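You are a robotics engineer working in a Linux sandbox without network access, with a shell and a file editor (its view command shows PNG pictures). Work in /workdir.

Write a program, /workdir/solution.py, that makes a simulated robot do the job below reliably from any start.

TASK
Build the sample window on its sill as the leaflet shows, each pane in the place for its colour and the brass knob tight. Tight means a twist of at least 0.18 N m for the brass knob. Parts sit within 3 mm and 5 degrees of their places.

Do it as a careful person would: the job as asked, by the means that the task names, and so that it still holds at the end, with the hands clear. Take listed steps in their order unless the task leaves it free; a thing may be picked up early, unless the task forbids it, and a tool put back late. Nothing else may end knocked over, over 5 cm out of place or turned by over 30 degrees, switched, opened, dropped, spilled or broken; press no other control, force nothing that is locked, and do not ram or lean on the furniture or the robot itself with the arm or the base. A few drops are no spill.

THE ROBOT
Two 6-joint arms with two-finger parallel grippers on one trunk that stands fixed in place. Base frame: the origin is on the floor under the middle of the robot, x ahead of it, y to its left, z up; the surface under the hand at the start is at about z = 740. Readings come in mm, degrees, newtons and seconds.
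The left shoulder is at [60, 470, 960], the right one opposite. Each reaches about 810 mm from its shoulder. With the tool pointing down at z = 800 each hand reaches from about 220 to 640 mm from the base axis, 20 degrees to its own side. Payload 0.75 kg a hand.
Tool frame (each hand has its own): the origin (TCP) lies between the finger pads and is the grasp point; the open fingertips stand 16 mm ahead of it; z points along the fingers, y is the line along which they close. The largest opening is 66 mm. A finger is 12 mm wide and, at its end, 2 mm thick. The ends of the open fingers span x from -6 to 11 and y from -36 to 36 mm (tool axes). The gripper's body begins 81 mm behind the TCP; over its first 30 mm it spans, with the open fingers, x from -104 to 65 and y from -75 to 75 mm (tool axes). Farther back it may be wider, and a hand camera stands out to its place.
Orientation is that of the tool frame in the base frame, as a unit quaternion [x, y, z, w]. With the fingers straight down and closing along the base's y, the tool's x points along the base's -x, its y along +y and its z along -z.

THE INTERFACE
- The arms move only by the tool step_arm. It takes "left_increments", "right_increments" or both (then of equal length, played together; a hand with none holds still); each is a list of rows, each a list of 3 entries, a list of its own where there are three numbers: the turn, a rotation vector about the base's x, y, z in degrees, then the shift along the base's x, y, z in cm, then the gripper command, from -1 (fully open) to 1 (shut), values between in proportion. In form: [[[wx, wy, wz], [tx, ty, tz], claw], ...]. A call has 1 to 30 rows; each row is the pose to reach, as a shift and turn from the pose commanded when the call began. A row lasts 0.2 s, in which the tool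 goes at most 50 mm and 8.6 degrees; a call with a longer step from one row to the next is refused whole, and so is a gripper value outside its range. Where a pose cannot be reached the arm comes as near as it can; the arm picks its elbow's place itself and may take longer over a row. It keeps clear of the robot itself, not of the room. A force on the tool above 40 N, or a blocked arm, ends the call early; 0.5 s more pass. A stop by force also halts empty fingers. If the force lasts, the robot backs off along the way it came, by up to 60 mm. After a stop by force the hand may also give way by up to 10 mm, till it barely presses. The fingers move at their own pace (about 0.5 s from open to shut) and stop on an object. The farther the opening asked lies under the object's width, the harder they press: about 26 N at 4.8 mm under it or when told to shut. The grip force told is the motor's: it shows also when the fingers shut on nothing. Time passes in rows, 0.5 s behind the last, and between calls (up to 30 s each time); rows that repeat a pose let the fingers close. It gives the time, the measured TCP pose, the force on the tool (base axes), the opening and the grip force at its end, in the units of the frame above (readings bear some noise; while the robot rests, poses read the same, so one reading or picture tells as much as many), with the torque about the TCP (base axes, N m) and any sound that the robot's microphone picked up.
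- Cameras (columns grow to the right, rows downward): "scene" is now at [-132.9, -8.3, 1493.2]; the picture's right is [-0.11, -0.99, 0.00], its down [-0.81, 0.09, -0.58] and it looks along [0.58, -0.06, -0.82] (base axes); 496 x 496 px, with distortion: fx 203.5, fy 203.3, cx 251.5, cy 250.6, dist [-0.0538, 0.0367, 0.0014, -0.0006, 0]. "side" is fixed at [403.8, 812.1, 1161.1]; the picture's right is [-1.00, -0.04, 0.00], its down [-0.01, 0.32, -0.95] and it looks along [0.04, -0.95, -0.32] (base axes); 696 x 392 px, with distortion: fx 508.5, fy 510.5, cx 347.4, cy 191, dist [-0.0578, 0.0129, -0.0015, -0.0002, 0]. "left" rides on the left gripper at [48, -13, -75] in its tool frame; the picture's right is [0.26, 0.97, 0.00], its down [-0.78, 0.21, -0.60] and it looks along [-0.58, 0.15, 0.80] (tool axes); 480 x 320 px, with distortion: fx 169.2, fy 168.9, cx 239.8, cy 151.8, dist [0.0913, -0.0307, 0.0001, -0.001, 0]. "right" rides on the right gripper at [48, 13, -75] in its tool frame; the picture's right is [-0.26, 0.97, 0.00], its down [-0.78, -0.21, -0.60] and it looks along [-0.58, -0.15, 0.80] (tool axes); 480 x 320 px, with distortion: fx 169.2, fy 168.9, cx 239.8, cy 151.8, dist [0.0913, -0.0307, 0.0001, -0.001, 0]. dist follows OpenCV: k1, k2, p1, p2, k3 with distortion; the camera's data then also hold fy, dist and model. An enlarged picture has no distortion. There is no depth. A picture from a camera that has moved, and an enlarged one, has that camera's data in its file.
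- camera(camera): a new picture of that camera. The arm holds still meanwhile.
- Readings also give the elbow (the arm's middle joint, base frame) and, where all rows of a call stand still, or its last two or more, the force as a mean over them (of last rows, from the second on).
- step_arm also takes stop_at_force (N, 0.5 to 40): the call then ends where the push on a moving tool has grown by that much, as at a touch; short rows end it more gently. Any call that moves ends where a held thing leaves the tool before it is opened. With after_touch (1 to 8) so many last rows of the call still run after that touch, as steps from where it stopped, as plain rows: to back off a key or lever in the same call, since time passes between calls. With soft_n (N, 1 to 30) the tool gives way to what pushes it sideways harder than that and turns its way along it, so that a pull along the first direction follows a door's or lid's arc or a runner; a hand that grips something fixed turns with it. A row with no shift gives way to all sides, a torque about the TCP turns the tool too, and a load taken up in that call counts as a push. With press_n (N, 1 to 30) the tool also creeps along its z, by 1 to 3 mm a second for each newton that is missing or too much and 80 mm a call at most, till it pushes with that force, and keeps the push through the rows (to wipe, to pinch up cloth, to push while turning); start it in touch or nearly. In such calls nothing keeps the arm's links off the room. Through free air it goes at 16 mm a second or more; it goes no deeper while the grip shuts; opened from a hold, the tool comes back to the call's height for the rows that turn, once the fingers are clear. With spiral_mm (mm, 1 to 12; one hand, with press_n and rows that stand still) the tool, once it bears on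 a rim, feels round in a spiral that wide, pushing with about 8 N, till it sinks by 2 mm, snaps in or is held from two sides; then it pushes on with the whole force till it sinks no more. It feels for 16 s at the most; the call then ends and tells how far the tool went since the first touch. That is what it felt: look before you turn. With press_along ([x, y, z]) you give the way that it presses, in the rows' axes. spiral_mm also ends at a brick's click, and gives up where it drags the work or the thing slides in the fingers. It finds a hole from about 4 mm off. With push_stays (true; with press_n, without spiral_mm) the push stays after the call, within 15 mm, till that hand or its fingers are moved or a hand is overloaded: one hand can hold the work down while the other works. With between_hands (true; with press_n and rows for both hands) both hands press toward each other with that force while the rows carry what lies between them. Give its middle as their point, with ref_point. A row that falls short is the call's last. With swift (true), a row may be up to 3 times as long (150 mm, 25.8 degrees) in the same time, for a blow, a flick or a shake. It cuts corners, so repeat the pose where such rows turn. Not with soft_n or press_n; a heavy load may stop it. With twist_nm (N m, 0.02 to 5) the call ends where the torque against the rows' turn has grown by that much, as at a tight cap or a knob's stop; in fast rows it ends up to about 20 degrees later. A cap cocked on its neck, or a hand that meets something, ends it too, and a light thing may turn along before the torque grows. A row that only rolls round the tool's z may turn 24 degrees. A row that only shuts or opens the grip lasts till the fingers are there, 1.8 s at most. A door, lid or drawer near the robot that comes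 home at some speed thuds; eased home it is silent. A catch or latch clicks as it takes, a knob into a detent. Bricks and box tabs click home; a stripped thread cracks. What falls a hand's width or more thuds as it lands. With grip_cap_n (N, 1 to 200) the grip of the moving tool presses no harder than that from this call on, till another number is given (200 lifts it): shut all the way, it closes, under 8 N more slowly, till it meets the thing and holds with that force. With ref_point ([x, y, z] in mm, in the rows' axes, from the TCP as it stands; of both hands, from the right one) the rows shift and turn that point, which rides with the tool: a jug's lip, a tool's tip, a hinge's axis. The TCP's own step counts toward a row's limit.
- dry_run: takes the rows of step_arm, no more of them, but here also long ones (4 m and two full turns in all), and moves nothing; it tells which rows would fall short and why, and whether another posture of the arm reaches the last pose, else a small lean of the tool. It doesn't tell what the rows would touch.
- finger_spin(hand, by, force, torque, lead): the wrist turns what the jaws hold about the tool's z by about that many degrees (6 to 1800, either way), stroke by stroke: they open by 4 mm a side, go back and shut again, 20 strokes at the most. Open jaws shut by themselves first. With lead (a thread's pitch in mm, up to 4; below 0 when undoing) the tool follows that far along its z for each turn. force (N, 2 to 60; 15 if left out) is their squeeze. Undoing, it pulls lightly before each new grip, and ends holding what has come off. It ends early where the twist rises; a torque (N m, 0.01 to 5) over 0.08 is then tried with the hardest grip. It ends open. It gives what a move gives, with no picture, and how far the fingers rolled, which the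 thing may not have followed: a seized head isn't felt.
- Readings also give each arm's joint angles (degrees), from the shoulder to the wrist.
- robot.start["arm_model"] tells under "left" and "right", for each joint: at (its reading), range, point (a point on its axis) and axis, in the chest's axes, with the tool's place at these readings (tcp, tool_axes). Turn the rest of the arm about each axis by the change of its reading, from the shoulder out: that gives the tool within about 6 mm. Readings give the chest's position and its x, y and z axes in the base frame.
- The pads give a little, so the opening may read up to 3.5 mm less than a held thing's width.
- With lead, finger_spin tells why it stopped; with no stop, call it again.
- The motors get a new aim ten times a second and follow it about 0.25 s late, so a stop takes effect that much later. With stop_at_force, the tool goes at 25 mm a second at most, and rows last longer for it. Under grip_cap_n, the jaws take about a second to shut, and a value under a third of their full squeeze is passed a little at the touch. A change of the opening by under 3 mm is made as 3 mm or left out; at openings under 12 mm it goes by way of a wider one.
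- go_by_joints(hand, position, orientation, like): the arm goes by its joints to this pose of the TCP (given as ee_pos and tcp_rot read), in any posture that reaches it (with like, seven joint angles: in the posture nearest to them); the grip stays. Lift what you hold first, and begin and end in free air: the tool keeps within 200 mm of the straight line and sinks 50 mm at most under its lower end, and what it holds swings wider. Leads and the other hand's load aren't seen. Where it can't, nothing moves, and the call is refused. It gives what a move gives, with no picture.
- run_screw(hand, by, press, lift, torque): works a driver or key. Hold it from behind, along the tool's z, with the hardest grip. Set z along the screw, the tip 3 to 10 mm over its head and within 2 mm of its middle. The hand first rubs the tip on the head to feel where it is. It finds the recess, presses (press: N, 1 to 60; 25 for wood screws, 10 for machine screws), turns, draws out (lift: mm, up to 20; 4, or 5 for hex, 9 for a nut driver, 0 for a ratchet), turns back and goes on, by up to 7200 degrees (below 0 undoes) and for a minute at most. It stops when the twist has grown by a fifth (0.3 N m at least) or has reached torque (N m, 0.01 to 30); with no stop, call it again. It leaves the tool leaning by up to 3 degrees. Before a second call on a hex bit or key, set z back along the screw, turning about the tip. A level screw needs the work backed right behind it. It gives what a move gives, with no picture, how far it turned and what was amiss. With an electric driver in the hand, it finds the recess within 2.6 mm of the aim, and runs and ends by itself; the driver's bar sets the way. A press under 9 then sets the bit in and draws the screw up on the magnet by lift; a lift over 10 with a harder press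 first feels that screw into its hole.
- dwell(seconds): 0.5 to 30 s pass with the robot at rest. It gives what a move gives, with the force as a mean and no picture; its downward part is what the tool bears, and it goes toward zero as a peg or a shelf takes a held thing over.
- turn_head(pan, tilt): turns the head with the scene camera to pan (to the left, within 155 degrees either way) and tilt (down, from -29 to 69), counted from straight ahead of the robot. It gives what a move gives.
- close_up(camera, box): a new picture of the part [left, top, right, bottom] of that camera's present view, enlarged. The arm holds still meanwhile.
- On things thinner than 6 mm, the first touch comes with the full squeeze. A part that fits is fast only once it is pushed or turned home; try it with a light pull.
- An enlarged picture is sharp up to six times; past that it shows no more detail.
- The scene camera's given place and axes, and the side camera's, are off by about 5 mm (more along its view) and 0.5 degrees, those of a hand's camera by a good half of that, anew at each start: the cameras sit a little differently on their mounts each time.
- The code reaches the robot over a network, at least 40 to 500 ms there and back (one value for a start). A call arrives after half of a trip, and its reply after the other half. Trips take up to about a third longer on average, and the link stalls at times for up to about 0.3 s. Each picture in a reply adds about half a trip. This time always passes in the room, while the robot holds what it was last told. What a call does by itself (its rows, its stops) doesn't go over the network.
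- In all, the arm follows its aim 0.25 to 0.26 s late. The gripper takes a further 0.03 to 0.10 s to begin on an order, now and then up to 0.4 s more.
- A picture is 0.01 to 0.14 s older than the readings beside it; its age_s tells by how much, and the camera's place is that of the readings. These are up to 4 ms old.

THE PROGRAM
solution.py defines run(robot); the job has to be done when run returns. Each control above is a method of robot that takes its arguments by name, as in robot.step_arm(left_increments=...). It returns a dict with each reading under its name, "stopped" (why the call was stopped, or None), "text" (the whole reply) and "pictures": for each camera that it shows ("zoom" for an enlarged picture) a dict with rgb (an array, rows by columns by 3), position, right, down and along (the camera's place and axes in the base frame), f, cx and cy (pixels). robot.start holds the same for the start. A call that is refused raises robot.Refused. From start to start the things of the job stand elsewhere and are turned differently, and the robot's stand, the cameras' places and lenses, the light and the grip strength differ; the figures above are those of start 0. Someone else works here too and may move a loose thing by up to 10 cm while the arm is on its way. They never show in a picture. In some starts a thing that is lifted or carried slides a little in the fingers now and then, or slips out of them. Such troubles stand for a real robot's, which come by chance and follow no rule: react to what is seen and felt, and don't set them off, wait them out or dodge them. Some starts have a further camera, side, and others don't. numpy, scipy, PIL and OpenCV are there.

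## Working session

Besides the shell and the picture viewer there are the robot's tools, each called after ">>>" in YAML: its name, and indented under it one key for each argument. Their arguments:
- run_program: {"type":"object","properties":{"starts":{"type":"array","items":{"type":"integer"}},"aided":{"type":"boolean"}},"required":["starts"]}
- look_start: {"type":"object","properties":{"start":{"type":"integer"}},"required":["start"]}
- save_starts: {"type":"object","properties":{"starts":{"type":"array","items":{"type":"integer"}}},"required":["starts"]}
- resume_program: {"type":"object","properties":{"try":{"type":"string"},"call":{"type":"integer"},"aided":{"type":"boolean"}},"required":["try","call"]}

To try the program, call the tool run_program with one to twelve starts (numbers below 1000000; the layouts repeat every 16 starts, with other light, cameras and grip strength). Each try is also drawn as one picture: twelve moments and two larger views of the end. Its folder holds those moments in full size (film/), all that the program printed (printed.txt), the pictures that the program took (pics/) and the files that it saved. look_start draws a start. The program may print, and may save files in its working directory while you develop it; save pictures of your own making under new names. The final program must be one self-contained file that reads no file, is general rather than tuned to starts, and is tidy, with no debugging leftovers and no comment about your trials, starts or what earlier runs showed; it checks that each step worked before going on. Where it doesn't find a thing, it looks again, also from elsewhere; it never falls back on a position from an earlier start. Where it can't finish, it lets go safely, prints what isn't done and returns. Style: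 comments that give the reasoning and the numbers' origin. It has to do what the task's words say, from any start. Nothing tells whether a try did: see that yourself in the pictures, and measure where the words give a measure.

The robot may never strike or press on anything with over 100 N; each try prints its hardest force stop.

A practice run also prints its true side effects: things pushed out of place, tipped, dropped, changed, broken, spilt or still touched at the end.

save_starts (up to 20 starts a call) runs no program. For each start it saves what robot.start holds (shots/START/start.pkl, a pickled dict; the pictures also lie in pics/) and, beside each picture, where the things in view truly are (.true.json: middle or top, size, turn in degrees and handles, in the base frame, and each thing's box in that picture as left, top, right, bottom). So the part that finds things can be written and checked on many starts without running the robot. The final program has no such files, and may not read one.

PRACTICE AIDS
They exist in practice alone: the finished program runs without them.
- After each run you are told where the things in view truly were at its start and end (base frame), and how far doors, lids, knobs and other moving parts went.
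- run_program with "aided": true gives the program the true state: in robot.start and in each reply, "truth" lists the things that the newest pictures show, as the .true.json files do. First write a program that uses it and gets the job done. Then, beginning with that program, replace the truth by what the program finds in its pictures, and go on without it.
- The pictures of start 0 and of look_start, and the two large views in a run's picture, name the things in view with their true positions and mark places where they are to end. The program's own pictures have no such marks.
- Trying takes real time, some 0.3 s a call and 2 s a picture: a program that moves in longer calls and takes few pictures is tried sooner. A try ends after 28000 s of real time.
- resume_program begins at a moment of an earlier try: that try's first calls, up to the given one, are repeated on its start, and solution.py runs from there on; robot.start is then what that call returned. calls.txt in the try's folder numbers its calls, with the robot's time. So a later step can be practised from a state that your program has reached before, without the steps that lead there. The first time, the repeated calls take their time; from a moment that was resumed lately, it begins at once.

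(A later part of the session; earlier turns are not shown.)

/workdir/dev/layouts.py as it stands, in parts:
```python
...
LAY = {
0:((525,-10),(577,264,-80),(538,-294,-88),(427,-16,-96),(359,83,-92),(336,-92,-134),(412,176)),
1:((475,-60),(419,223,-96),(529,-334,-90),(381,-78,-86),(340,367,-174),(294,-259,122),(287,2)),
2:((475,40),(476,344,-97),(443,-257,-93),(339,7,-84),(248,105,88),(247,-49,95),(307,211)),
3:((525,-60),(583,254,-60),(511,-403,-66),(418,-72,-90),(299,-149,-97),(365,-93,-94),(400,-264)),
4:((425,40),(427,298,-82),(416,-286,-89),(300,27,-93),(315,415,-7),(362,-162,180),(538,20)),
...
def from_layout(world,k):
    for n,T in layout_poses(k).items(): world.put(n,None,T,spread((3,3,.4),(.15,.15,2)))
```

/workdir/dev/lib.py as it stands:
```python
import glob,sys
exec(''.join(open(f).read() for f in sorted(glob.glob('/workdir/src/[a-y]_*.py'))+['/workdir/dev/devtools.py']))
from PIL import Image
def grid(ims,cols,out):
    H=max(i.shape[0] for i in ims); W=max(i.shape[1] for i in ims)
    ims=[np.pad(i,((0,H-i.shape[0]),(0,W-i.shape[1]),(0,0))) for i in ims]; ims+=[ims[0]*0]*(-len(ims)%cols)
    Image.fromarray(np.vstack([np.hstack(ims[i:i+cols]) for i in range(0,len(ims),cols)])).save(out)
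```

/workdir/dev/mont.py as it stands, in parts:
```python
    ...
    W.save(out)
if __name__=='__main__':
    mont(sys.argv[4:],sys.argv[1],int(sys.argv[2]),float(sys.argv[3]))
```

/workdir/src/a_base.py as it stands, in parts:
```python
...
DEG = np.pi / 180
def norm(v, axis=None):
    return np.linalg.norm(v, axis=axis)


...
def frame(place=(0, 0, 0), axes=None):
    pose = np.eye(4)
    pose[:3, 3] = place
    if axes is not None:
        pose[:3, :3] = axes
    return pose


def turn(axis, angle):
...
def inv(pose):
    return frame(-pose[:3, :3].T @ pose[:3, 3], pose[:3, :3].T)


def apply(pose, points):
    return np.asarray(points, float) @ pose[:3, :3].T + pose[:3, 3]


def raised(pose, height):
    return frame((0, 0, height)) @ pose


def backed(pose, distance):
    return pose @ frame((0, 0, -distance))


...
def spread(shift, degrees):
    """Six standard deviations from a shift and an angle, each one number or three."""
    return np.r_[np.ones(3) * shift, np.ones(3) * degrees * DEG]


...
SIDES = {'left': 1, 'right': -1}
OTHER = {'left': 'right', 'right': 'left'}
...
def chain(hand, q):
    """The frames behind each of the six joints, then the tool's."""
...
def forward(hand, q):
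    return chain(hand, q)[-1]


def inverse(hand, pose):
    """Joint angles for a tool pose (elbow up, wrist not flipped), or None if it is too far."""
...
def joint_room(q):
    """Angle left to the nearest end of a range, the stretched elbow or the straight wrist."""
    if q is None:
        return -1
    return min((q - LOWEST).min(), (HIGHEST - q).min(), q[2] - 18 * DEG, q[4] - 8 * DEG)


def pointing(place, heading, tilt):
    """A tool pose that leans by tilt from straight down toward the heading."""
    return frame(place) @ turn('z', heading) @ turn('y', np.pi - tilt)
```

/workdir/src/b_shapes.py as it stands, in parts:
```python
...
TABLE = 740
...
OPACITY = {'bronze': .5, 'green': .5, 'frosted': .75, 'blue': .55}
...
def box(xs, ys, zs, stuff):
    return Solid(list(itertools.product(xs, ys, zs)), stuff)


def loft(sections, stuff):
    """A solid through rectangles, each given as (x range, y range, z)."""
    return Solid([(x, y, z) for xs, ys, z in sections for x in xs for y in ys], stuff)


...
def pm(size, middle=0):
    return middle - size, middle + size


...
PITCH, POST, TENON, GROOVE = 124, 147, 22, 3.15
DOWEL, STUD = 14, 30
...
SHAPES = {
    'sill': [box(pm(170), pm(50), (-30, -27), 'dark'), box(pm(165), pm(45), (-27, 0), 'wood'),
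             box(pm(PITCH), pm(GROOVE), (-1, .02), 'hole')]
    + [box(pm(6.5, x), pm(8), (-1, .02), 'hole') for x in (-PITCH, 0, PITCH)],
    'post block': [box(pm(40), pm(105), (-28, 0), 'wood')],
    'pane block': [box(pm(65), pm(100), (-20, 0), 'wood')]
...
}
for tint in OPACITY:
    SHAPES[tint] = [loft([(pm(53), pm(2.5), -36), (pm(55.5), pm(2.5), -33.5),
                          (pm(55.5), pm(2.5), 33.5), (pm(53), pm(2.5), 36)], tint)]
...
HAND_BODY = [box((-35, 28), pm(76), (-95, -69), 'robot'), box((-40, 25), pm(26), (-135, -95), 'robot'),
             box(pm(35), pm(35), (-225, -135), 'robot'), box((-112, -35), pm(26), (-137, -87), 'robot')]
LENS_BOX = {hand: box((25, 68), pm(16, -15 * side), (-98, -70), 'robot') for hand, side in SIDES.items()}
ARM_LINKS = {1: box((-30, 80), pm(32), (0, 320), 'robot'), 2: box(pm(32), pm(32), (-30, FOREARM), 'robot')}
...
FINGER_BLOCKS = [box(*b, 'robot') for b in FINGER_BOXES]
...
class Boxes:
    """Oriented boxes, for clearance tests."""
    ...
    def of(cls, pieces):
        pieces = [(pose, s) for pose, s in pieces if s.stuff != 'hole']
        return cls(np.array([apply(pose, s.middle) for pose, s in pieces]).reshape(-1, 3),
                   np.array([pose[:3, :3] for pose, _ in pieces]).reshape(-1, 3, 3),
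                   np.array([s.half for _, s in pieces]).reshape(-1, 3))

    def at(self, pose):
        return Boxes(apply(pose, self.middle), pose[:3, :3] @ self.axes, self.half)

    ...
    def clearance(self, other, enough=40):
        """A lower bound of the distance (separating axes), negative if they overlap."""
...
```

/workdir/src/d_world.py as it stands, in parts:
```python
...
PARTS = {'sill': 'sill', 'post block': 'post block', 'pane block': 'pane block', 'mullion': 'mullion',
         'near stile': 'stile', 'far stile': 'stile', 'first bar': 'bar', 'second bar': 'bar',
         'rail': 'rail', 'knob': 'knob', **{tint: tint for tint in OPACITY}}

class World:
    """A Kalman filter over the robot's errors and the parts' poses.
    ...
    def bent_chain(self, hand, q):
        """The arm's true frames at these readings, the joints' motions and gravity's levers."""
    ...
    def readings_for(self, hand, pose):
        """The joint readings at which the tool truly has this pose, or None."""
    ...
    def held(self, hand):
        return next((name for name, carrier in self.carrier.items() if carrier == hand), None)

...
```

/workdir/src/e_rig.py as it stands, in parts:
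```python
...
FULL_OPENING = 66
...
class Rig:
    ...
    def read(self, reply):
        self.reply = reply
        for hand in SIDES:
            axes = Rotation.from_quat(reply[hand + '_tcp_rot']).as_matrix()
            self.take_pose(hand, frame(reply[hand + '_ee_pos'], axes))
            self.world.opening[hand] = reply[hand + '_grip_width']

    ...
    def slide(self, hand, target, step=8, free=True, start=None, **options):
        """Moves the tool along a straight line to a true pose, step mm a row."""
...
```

View /tmp/a.png

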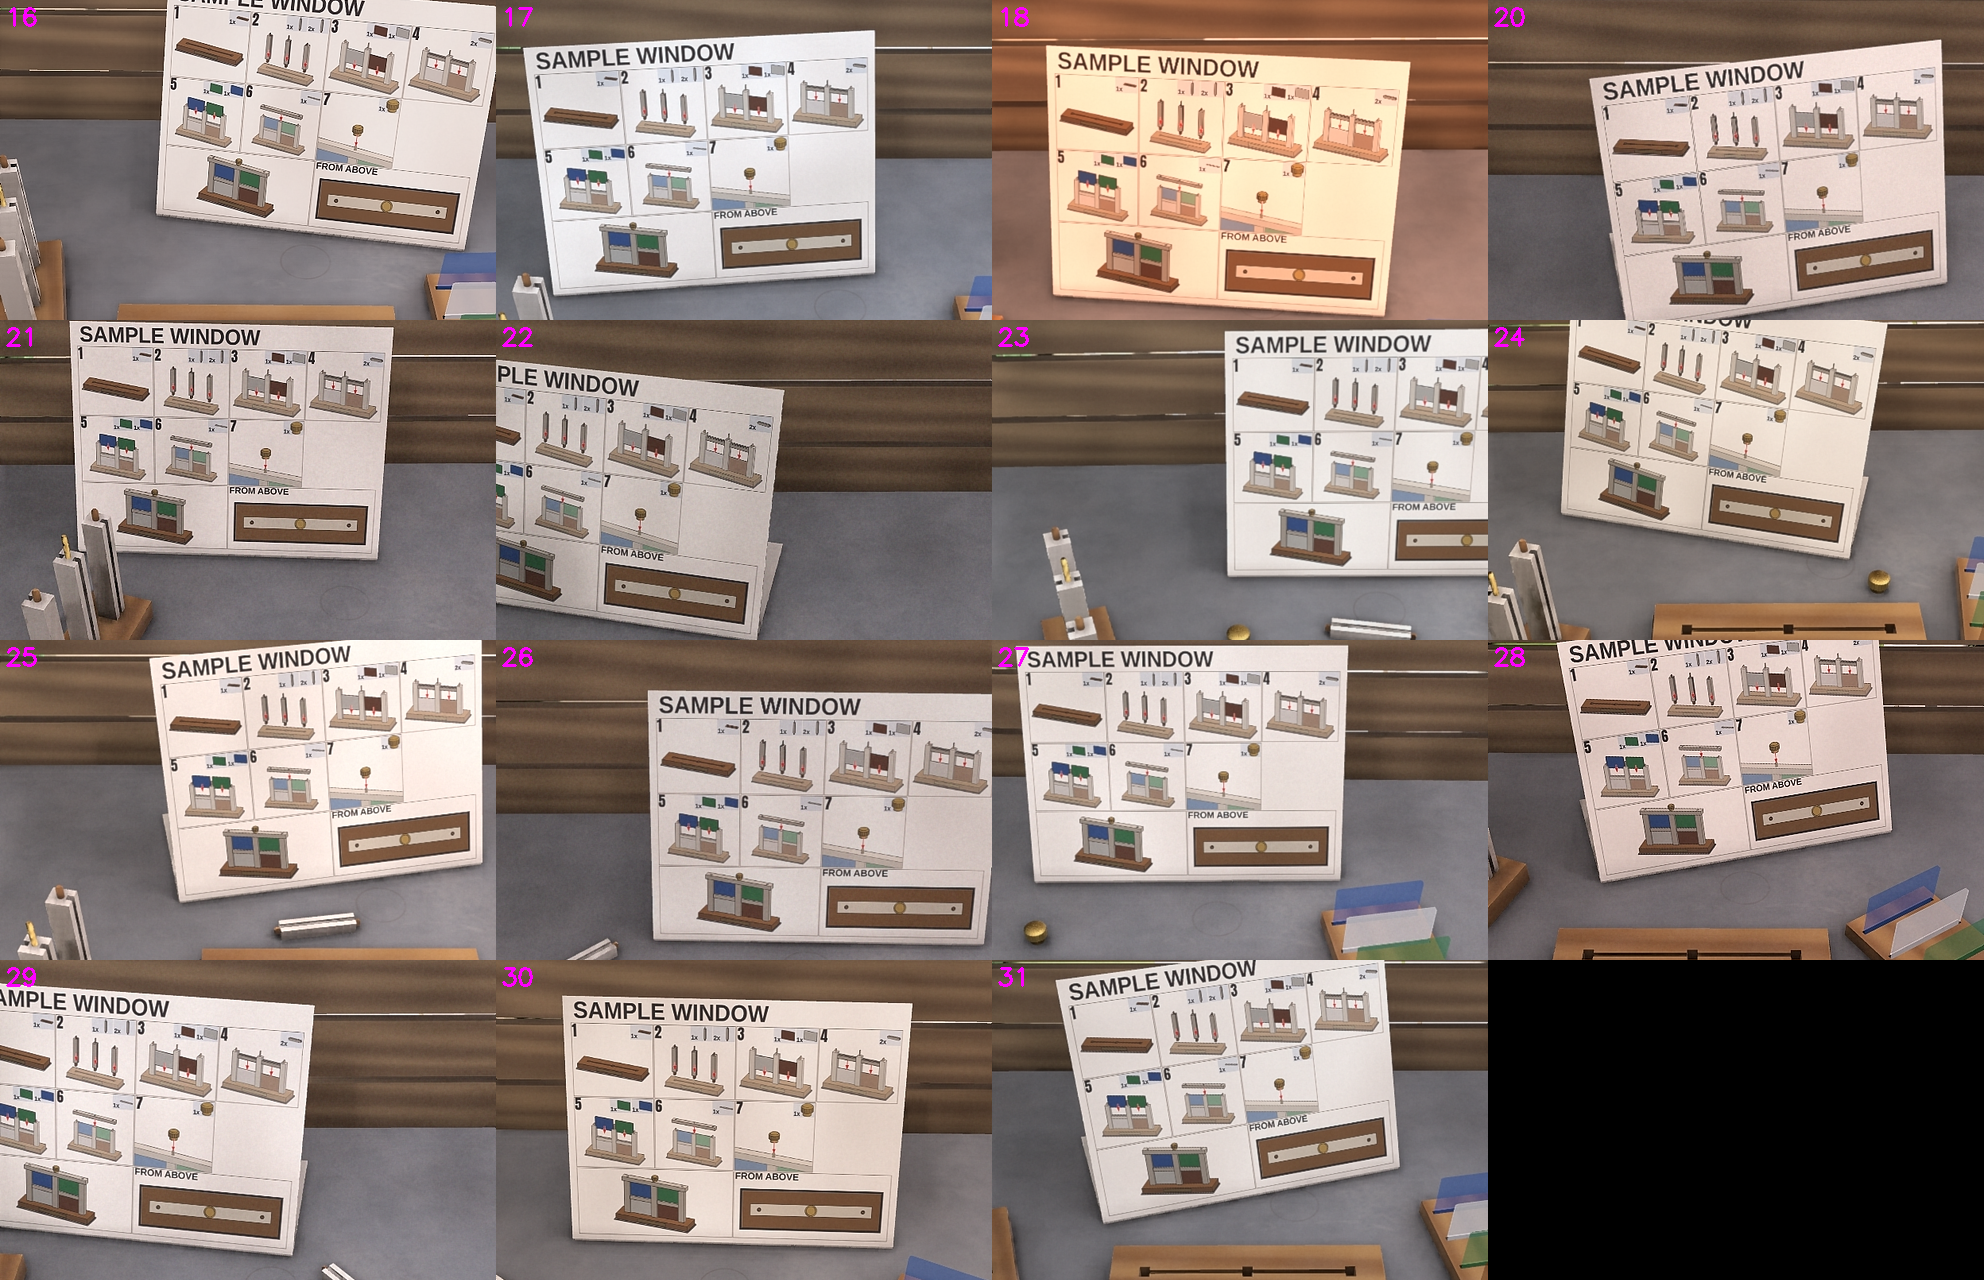

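```bash
cd /workdir; python3 - <<'E'
s=open('src/b_shapes.py').read()
s=s.replace("""}
for tint in OPACITY:""","""    'leaflet': [loft([(pm(210), (-96, -92), 0), (pm(210), (88, 92), 265)], 'white')],
}
for tint in OPACITY:""")
open('src/b_shapes.py','w').write(s)
E
cat > src/g_plan.py <<'E'
# ---------------------------------------------------------------- planning

PAD = 8       # the pads bear on a part this far ahead of the tool's origin
LEEWAY = 8    # room between each open finger and the part as the hand comes
LET_GO = 4    # the same as it leaves
BACK = 45     # length of the straight way in and out
HOVER = 38    # a part is brought this far over its guides; the stud stands 30 over the posts
PARKED = {hand: pointing((340, 450 * side, 1100), -55 * DEG * side, 30 * DEG) for hand, side in SIDES.items()}


class Grip:
    """A way to hold a part: the tool's pose in the part's frame, and the width between the pads."""

    def __init__(self, pose, width):
        self.pose, self.width = pose, width


def grips_round(points, closings):
    """Grips at these points for each (heading of the closing line, width), from all round."""
    return [Grip(backed(frame(point) @ turn('z', heading + flip) @ turn('y', np.pi - lean), PAD), width)
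            for point in points for heading, width in closings for flip in (0, np.pi)
            for lean in np.radians(np.arange(-180, 180, 10))]


POST_GRIPS = grips_round([(0, 0, z) for z in (60, 85, 110, 132)], [(0, 24), (np.pi / 2, 26)])
PANE_GRIPS = grips_round([(x, 0, z) for x in (-42, -21, 0, 21, 42) for z in (-28, 0, 28)
                          if z or abs(x) > 40], [(0, 5)])
GRIPS = {'stile': POST_GRIPS, 'mullion': POST_GRIPS, **{tint: PANE_GRIPS for tint in OPACITY},
         'bar': grips_round([(x, 0, z) for x in (-34, -17, 0, 17, 34) for z in (-4, 4)], [(0, 20)]),
         'rail': grips_round([(x, 0, z) for x in range(-100, 101, 20) for z in (-4, 4)], [(0, 28)]),
         'knob': grips_round([(0, 0, 15)], [(a * DEG, 27.4) for a in range(0, 180, 15)])}


def part_boxes(name):
    """Boxes round a part in its own frame."""
    if name == 'leaflet':
        return Boxes.of([(frame((0, 0, 132)) @ turn('x', -35 * DEG), box(pm(215), pm(8), pm(165), 'white'))])
    return Boxes.of((np.eye(4), s) for s in SHAPES[PARTS[name]])


def middle_of(name):
    boxes = part_boxes(name)
    return np.average(boxes.middle, 0, boxes.half.prod(1))


class Planner:
    """Chooses grips, hand-overs and paths that are in reach and clear of everything known."""
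    BODY = {hand: Boxes.of((np.eye(4), s) for s in HAND_BODY + [LENS_BOX[hand]]) for hand in SIDES}
    LINKS = {k: Boxes.of([(np.eye(4), s)]) for k, s in ARM_LINKS.items()}

    def __init__(self, world):
        self.world, self.finger_boxes = world, {}

    def fingers(self, opening):
        opening = round(min(opening, FULL_OPENING))
        if opening not in self.finger_boxes:
            self.finger_boxes[opening] = Boxes.of(fingers(np.eye(4), opening, FINGER_BLOCKS))
        return self.finger_boxes[opening]

    def hand(self, hand, opening):
        return self.BODY[hand] + self.fingers(opening)

    def arm(self, hand, q, tip):
        """The arm's boxes at these readings; tip: the boxes that ride with the tool."""
        frames = self.world.bent_chain(hand, q)[0]
        return sum((link.at(frames[k]) for k, link in self.LINKS.items()), tip.at(frames[6]))

    def loaded(self, hand):
        """The hand as it is, with what it holds."""
        boxes, name = self.hand(hand, self.world.opening[hand]), self.world.held(hand)
        return boxes + part_boxes(name).at(self.world.relative[name]) if name else boxes

    def room(self, *without):
        """Boxes of the furniture and of the parts that no hand holds."""
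        names = [n for n, carrier in self.world.carrier.items() if n not in without and carrier not in SIDES]
        return sum((part_boxes(n).at(self.world.pose(n)) for n in names),
                   Boxes.of((pose, s) for _, pose, s in self.world.furniture))

    def strain(self, hand, poses):
        """A cost for coming near the ends of the reach at these tool poses; None beyond them."""
        if any(joint_room(inverse(hand, pose)) < 0 for pose in poses):
            return None
        least = min(joint_room(self.world.readings_for(hand, pose)) for pose in poses)
        return None if least < 4 * DEG else max(0, 1 - least / (25 * DEG)) ** 2 * 1.5

    def clear(self, hand, pose, opening, room, body=6, tips=1.5):
        """Whether the hand is clear at a pose; the fingers may come closer than the rest."""
        forearm = self.LINKS[2].at(chain(hand, inverse(hand, pose))[2])
        return ((self.BODY[hand].at(pose) + forearm).clearance(room, body) >= body
                and self.fingers(opening).at(pose).clearance(room, tips) >= tips)

    def grips(self, name):
        """The part's grips at which it is clear of the gripper's body, for each hand."""
        key = PARTS[name]
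        if key not in self.finger_boxes:
            boxes = part_boxes(name)
            self.finger_boxes[key] = [(hand, g) for hand in SIDES for g in GRIPS[key]
                                      if self.BODY[hand].at(g.pose).clearance(boxes, 5) >= 5]
        return self.finger_boxes[key]

    def burden(self, name, grip, pose):
        """A cost for a part that hangs off to one side of the pads, and for a leaning tool."""
        tool = pose @ grip.pose
        lever = apply(pose, middle_of(name)) - apply(tool, (0, 0, PAD))
        return (norm(lever[:2]) / 35) ** 2 + (np.arccos(np.clip(-tool[2, 2], -1, 1)) / (65 * DEG)) ** 2

    def pick_cost(self, name, hand, grip, pose, room):
        tool = pose @ grip.pose
        if tool[2, 2] > .1:
            return None
        ways = [tool, backed(tool, BACK / 2), backed(tool, BACK), raised(tool, 22), raised(tool, 45)]
        strain = self.strain(hand, ways)
        if strain is None or not all(self.clear(hand, p, grip.width + 2 * LEEWAY, room) for p in ways):
            return None
        return strain + self.burden(name, grip, pose)

    def place_cost(self, name, hand, grip, seat, room):
        """Cost of seating a part with this grip, and the height from which it is left to slide."""
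        tool = seat.pose @ grip.pose
        if tool[2, 2] > .1 or self.strain(hand, [raised(tool, seat.entry + HOVER), raised(tool, seat.entry)]) is None:
            return None
        opening, fall = grip.width + 2 * LET_GO, None
        for height in np.r_[np.arange(seat.entry + HOVER, seat.most_fall, -15), np.arange(seat.most_fall, 0, -3), 0]:
            pose = raised(tool, height)
            if joint_room(inverse(hand, pose)) < 6 * DEG or not self.clear(hand, pose, opening, room, 5):
                break
            fall = height
        if fall is None or fall > seat.most_fall:
            return None
        ways = [backed(raised(tool, fall), d) for d in (0, BACK / 2, BACK)]
        strain = self.strain(hand, ways + [raised(tool, seat.entry + HOVER)])
        if strain is None or not all(self.clear(hand, p, opening, room, 5) for p in ways):
            return None
        camera = inv(raised(tool, seat.entry) @ self.world.mount[hand])
        seen = apply(camera, apply(raised(seat.pose, seat.entry), seat.leading))
        hidden = np.mean((np.abs(seen[:, :2]) > seen[:, 2:] * (1.3, .85)).any(1))
        return strain + 2 * self.burden(name, grip, seat.pose) + hidden + fall / 20 + seat.cost, fall

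    def picks(self, name, pose, among=None):
        room = self.room(name)
        costs = ((self.pick_cost(name, hand, g, pose, room), hand, g) for hand, g in among or self.grips(name))
        return sorted((c for c in costs if c[0] is not None), key=lambda c: c[0])

    def places(self, name, seats, among=None):
        room = self.room(name)
        costs = ((self.place_cost(name, hand, g, seat, room), hand, g, seat)
                 for hand, g in among or self.grips(name) for seat in seats)
        return sorted(((c[0], hand, g, seat, c[1]) for c, hand, g, seat in costs if c), key=lambda c: c[0])

    def meeting(self, name, giver, given, taken):
        """A pose in the air at which the other hand can take the part over, or None."""
        taker = OTHER[giver]
        giving, taking = self.hand(giver, given.width + 2 * LET_GO), self.hand(taker, taken.width + 2 * LEEWAY)
        for out, back in ((0, 0), (0, BACK / 2), (BACK / 2, 0), (0, BACK), (BACK, 0)):
            if giving.at(backed(given.pose, out)).clearance(taking.at(backed(taken.pose, back)), 12) < 12:
                return None
        room, options = self.room(name), []
        centre = frame(-middle_of(name))
        for place, heading in itertools.product(((330, 0, 1000), (400, 0, 1020), (300, 70, 1000), (300, -70, 1000)),
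                                                np.radians(np.arange(0, 360, 20))):
            pose = frame(place) @ turn('z', heading) @ centre
            tools = [(hand, backed(pose @ g.pose, d)) for hand, g in ((giver, given), (taker, taken)) for d in (0, BACK)]
            least = min(joint_room(inverse(hand, tool)) for hand, tool in tools)
            if least > 10 * DEG:
                options.append((least, pose, tools))
        for _, pose, tools in sorted(options, key=lambda o: -o[0])[:8]:
            arms = [self.arm(hand, inverse(hand, tool), self.BODY[hand]) for hand, tool in tools[::2]]
            if (arms[0].clearance(arms[1], 20) >= 20 and part_boxes(name).at(pose).clearance(room, 15) >= 15
                    and all(self.clear(hand, tool, FULL_OPENING, room, 15, 15) for hand, tool in tools)):
                return pose
        return None

    def resting_places(self, name):
        """Free upright poses on the table, those in both arms' best reach first."""
        room, boxes = self.room(name, 'table'), part_boxes(name)
        height = TABLE - (boxes.middle - boxes.half)[:, 2].min()
        spots = sorted(itertools.product(range(250, 500, 35), range(-280, 281, 40)),
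                       key=lambda p: np.hypot(p[0] - 300, p[1]))
        for (x, y), heading in itertools.product(spots, np.radians(np.arange(0, 360, 30))):
            pose = frame((x, y, height)) @ turn('z', heading)
            if boxes.at(raised(pose, 3)).clearance(room, 2) >= 2:
                yield pose

    def route(self, name, seats):
        """How a part gets to its seat: the first hand and grip, and what that hand then does."""
        world, places = self.world, self.places(name, seats)
        holder = world.carrier[name] if world.carrier[name] in SIDES else None
        if holder:
            grip = Grip(inv(world.relative[name]), world.opening[holder] + 1)
            starts, direct = [(0, holder, grip)], self.places(name, seats, [(holder, grip)])
        else:
            starts, direct = self.picks(name, world.pose(name)), places
        first = {(hand, id(g)): cost for cost, hand, g in starts}
        best = min(((first[hand, id(g)] + cost, hand, g, ('seat', seat, fall))
                    for cost, hand, g, seat, fall in direct if (hand, id(g)) in first),
                   key=lambda r: r[0], default=(np.inf, None, None, None))
        # A hand-over counts as much as a slide of 40 mm, a detour over the table a little more.
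        if name != 'knob':
            pairs = sorted(((a[0] + b[0] + 2, a, b) for a in starts for b in places[:150] if a[1] != b[1]),
                           key=lambda p: p[0])
            for cost, (_, hand, given), (_, _, taken, _, _) in pairs[:4000]:
                if cost >= best[0]:
                    break
                pose = self.meeting(name, hand, given, taken)
                if pose is not None:
                    best = cost, hand, given, ('pass', pose, taken)
        if PARTS[name] in ('bar', 'rail', 'knob') and starts and places and starts[0][0] + places[0][0] + 3 < best[0]:
            room = self.room(name)
            for pose in itertools.islice(self.resting_places(name), 600):
                put = next((s for s in starts[:12] if self.pick_cost(name, *s[1:], pose, room) is not None), None)
                get = put and next((p for p in places[:12] if self.pick_cost(name, *p[1:3], pose, room) is not None), None)
                if get:
                    if put[0] + get[0] + 3 < best[0]:
                        best = put[0] + get[0] + 3, put[1], put[2], ('rest', pose)
                    break
        return best[1:] if best[1] else None

    def path(self, hand, target):
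        """Joint readings through which the hand gets to a pose with its load, or None."""
        world, other = self.world, OTHER[hand]
        start, goal, tip = world.joints[hand], world.readings_for(hand, target), self.loaded(hand)
        if joint_room(goal) < 0:
            return None
        room = self.room() + self.arm(other, world.joints[other], self.loaded(other))
        ends = [(world.pose(hand)[:3, 3], self.arm(hand, start, tip).clearance(room)),
                (target[:3, 3], self.arm(hand, goal, tip).clearance(room))]

        def free(a, b):
            # Soft joints stray up to 15 mm on the way; near an end, its own room must do.
            for q in np.linspace(a, b, int(np.abs(b - a).max() / (1.5 * DEG)) + 3)[1:]:
                place = forward(hand, q)[:3, 3]
                needed = min(18, *(clear - 1 + max(0, norm(place - end) - 20) / 6 for end, clear in ends))
                if self.arm(hand, q, tip).clearance(room, needed) < needed:
                    return False
            return True

        def aside(q, scale):
            pose = forward(hand, q)
            shift = scale * (world.rng.normal(size=3) * 50 + (-20, 20 * SIDES[hand], 70))
            return inverse(hand, frame(shift) @ backed(pose, scale * world.rng.uniform(0, 60)))

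        if free(start, goal):
            return [goal]
        for scale in np.linspace(.3, 2.5, 120):
            a, b = aside(start, scale), aside(goal, scale)
            if min(joint_room(a), joint_room(b)) > 3 * DEG and free(start, a) and free(goal, b) and free(a, b):
                return [b, goal] if free(start, b) else [a, goal] if free(a, goal) else [a, b, goal]
        return None


class Seat:
    """A place in the window: its pose, and how a part goes down into it.

    entry: height over the place at which the part meets its guides; leading: the points that
    meet them; most_fall: greatest height from which the guides bring it home by themselves.
    """

    def __init__(self, sill, relative, entry, leading, most_fall=0, cost=0):
        self.relative, self.pose = relative, sill @ relative
        self.entry, self.leading, self.most_fall, self.cost = entry, np.array(leading, float), most_fall, cost


# Heights over the sill's top, stacked from its groove's floor, 72 mm panes and the bar's web.
LOWER_PANE = 32
BAR = LOWER_PANE + 36 + 4.5
UPPER_PANE = BAR + 4.5 + 36
LEFT_BAY, RIGHT_BAY = -PITCH / 2, PITCH / 2


def seats_for(sill, name, x, z):
    """The seats at this place in the sill's frame, one for each way round that the part fits."""
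    kind, place = PARTS[name], frame((x, 0, z))
    both = place, place @ turn('z', np.pi)
    if kind == 'stile':
        return [Seat(sill, both[x > 0], TENON, [(0, 0, -TENON)])]
    if kind == 'mullion':
        return [Seat(sill, p, TENON, [(0, 0, -TENON)]) for p in both]
    if kind == 'rail':
        return [Seat(sill, p, STUD, [(k * PITCH, 0, -9) for k in (-1, 0, 1)]) for p in both]
    if kind == 'knob':
        return [Seat(sill, place @ turn('z', a * DEG), STUD - 18, [(0, 0, 0)]) for a in (0,)]
    half, guided = (8, 20) if kind == 'bar' else (36, 40)
    entry = POST - z + half
    return [Seat(sill, p, entry, [(-55, 0, -half), (55, 0, -half)], entry - guided) for p in both]


# The leaflet's steps 2 to 7: what goes where, left and right as the robot sees them.
STEPS = [[(['mullion'], 0, 0)],
         [(['far stile', 'near stile'], -PITCH, 0), (['near stile', 'far stile'], PITCH, 0)],
         [(['bronze'], RIGHT_BAY, LOWER_PANE), (['frosted'], LEFT_BAY, LOWER_PANE)],
         [(['first bar', 'second bar'], LEFT_BAY, BAR), (['first bar', 'second bar'], RIGHT_BAY, BAR)],
         [(['green'], RIGHT_BAY, UPPER_PANE), (['blue'], LEFT_BAY, UPPER_PANE)],
         [(['rail'], 0, POST + 9)],
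         [(['knob'], 0, POST + 18)]]


E
sed -i "s/'rail': 'rail', 'knob': 'knob', /'rail': 'rail', 'knob': 'knob', 'leaflet': 'leaflet', /" src/d_world.py
cat > dev/plantest.py <<'E'
exec(open('/workdir/dev/lib.py').read()); exec(open('/workdir/dev/layouts.py').read())
def nominal():
    w=World()
    w.mount={'left':frame((48.3,-12.8,-74.9),Rotation.from_rotvec([-31.1565,-24.0002,72.4496],degrees=True).as_matrix()),'right':frame((48.3,12.8,-74.9),Rotation.from_rotvec([-25.6783,-33.39,100.8111],degrees=True).as_matrix())}
    for h in SIDES: w.joints[h]=inverse(h,PARKED[h]); w.opening[h]=66
    return w
def desc(hand,g,pose):
    T=pose@g.pose; c=apply(g.pose,(0,0,PAD))
    return '%s w%d at(%d,%d) tilt %d az %d cam%s'%(hand[0].upper(),g.width,round(c[0]),round(c[2]),round(np.degrees(np.arccos(np.clip(-T[2,2],-1,1)))),round(np.degrees(np.arctan2(T[1,2],T[0,2]))),'up' if T[2,0]>.05 else 'dn' if T[2,0]<-.05 else '')
if __name__=='__main__':
  cache={}
  for k in map(int,sys.argv[1:]):
    w=nominal(); from_layout(w,k); P=Planner(w); P.finger_boxes=cache; print('layout',k,LAY[k][0]); done=set()
    w.put('leaflet',None,at(LAY[k][0][0]+270,LAY[k][0][1],740,-90),spread(1,1))
    for step in STEPS:
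        for names,x,z in step:
            name=[n for n in names if n not in done][0]; done.add(name); seats=seats_for(w.pose('sill'),name,x,z); t=time.time(); out=''
            for it in range(4):
                r=P.route(name,seats)
                if r is None: out+=' NO ROUTE (%d picks, %d places)'%(len(P.picks(name,w.pose(name))),len(P.places(name,seats))); break
                hand,g,act=r
                if w.carrier[name] not in SIDES: out+=' pick '+desc(hand,g,w.pose(name))
                if act[0]=='seat': out+=' | seat '+desc(hand,g,act[1].pose)+' fall %d'%act[2]; break
                if act[0]=='pass': out+=' | pass'; w.put(name,OTHER[hand],inv(act[2].pose),spread(1,1)); w.opening[OTHER[hand]]=act[2].width-1
                if act[0]=='rest': out+=' | rest %s'%act[1][:2,3]; w.put(name,None,act[1],spread(1,1))
            w.put(name,'sill',seats[0].relative,spread(1,1)); w.opening={h:66 for h in SIDES}
            print('  %-10s %.1fs'%(name,time.time()-t),out,flush=True)
E
python3 dev/plantest.py 0 15
```

```text
layout 0 (525, -10)
  mullion    2.4s  pick L w24 at(0,110) tilt 40 az -80 camup | seat L w24 at(0,110) tilt 40 az -90 camup fall 0
  far stile  1.0s  pick L w26 at(0,132) tilt 20 az 10 camup | seat L w26 at(0,132) tilt 20 az 0 camup fall 0
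  near stile 2.2s  pick L w24 at(0,60) tilt 60 az -80 camup | pass | seat R w24 at(0,132) tilt 10 az 90 camdn fall 0
  bronze     2.5s  pick R w5 at(0,28) tilt 30 az -88 camup | seat R w5 at(0,28) tilt 30 az 90 camup fall 63
  frosted    3.7s  pick R w5 at(42,0) tilt 30 az 92 camup | pass | seat L w5 at(0,28) tilt 40 az -90 camup fall 75
  first bar  3.5s  pick L w20 at(0,4) tilt 30 az -92 camdn | seat L w20 at(0,4) tilt 30 az -90 camdn fall 38
  second bar 2.6s  pick R w20 at(17,4) tilt 20 az 46 camdn | seat R w20 at(17,4) tilt 20 az 90 camdn fall 26
  green      2.3s  pick R w5 at(0,28) tilt 40 az 92 camup | seat R w5 at(0,28) tilt 40 az 90 camup fall 0
  blue       3.1s  pick R w5 at(21,28) tilt 40 az 92 camdn | pass | seat L w5 at(-21,28) tilt 40 az -90 camup fall 3
  rail       3.8s  pick R w28 at(0,4) tilt 40 az 84 camdn | seat R w28 at(0,4) tilt 40 az 90 camdn fall 0
  knob       2.1s  pick L w27 at(0,15) tilt 40 az 30 camdn | seat L w27 at(0,15) tilt 40 az -60 camdn fall 0
layout 15 (575, -10)
  mullion    2.4s  pick L w26 at(0,132) tilt 30 az 16 camup | pass | seat R w26 at(0,60) tilt 50 az 0 camup fall 0
  far stile  1.0s  pick L w26 at(0,110) tilt 20 az 16 camdn | seat L w26 at(0,110) tilt 20 az 0 camdn fall 0
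  near stile 2.0s  pick L w24 at(0,60) tilt 50 az -74 camup | pass | seat R w24 at(0,132) tilt 30 az 90 camup fall 0
  bronze     1.7s  pick R w5 at(0,28) tilt 50 az 100 camup | seat R w5 at(0,28) tilt 50 az 90 camup fall 87
  frosted    1.4s  NO ROUTE (0 picks, 48 places)
  first bar  2.6s  pick L w20 at(34,4) tilt 40 az 57 camup | seat L w20 at(34,4) tilt 40 az -90 camup fall 17
  second bar 2.4s  pick R w20 at(17,4) tilt 40 az 108 camup | seat R w20 at(17,4) tilt 40 az 90 camup fall 32
  green      1.5s  pick R w5 at(0,28) tilt 50 az 100 camup | seat R w5 at(0,28) tilt 50 az 90 camup fall 6
  blue       1.4s  NO ROUTE (0 picks, 48 places)
  rail       4.0s  pick L w28 at(40,4) tilt 40 az -89 camdn | pass | seat R w28 at(-40,-4) tilt 50 az 90 camup fall 0
  knob       2.2s  pick R w27 at(0,15) tilt 40 az 120 camdn | seat R w27 at(0,15) tilt 40 az 30 camdn fall 0
```

```bash
cd /workdir; ls -la . src dev; wc -l src/*.py dev/*.py; cat dev/build.sh
```

```text
.:
total 80
drwxr-xr-x  9 agent agent  4096 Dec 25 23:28 .
drwxr-xr-x 22 root  root   4096 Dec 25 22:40 ..
drwxr-xr-x  2 agent agent  4096 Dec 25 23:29 __pycache__
drwxr-xr-x  2 agent agent  4096 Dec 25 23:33 dev
drwxr-xr-x  2 agent agent  4096 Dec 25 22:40 pics
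drwxr-xr-x 24 agent agent  4096 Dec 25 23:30 runs
drwxr-xr-x 18 agent agent  4096 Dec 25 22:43 shots
-rw-r--r--  1 agent agent 43034 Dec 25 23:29 solution.py
drwxr-xr-x  2 agent agent  4096 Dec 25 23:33 src
drwxr-xr-x  3 agent agent  4096 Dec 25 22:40 start0

dev:
total 64
drwxr-xr-x 2 agent agent 4096 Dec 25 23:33 .
drwxr-xr-x 9 agent agent 4096 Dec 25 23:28 ..
-rw-r--r-- 1 agent agent 3031 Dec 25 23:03 arm0.py
-rwxr-xr-x 1 agent agent  150 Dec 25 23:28 build.sh
-rw-r--r-- 1 agent agent 3073 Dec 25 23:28 devtools.py
-rw-r--r-- 1 agent agent 2599 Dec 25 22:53 geo.py
-rw-r--r-- 1 agent agent 1023 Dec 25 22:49 kin.py
-rw-r--r-- 1 agent agent 2214 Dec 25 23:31 layouts.py
-rw-r--r-- 1 agent agent  452 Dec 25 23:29 lib.py
-rw-r--r-- 1 agent agent  625 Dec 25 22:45 mont.py
-rw-r--r-- 1 agent agent 3189 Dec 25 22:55 off.py
-rw-r--r-- 1 agent agent 2033 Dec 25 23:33 plantest.py
-rw-r--r-- 1 agent agent 1076 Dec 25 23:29 t_survey.py
-rw-r--r-- 1 agent agent 8189 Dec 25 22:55 vis0.py
-rw-r--r-- 1 agent agent 1951 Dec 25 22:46 x0.py

src:
total 72
drwxr-xr-x 2 agent agent  4096 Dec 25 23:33 .
drwxr-xr-x 9 agent agent  4096 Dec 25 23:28 ..
-rw-r--r-- 1 agent agent  4568 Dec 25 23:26 a_base.py
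-rw-r--r-- 1 agent agent  7250 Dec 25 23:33 b_shapes.py
-rw-r--r-- 1 agent agent 10174 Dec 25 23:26 c_edges.py
-rw-r--r-- 1 agent agent  9534 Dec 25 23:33 d_world.py
-rw-r--r-- 1 agent agent  7467 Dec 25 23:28 e_rig.py
-rw-r--r-- 1 agent agent 16007 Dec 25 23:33 g_plan.py
  142 src/a_base.py
  137 src/b_shapes.py
  183 src/c_edges.py
  180 src/d_world.py
  144 src/e_rig.py
  296 src/g_plan.py
   47 dev/arm0.py
   47 dev/devtools.py
   30 dev/geo.py
   23 dev/kin.py
   27 dev/layouts.py
    7 dev/lib.py
   13 dev/mont.py
   46 dev/off.py
   27 dev/plantest.py
   18 dev/t_survey.py
  146 dev/vis0.py
   34 dev/x0.py
 1547 total
#!/bin/bash
# usage: build.sh tail-file...
cd /workdir; cat src/[a-y]_*.py "$@" > solution.py; python3 -m py_compile solution.py && wc -l solution.py
```

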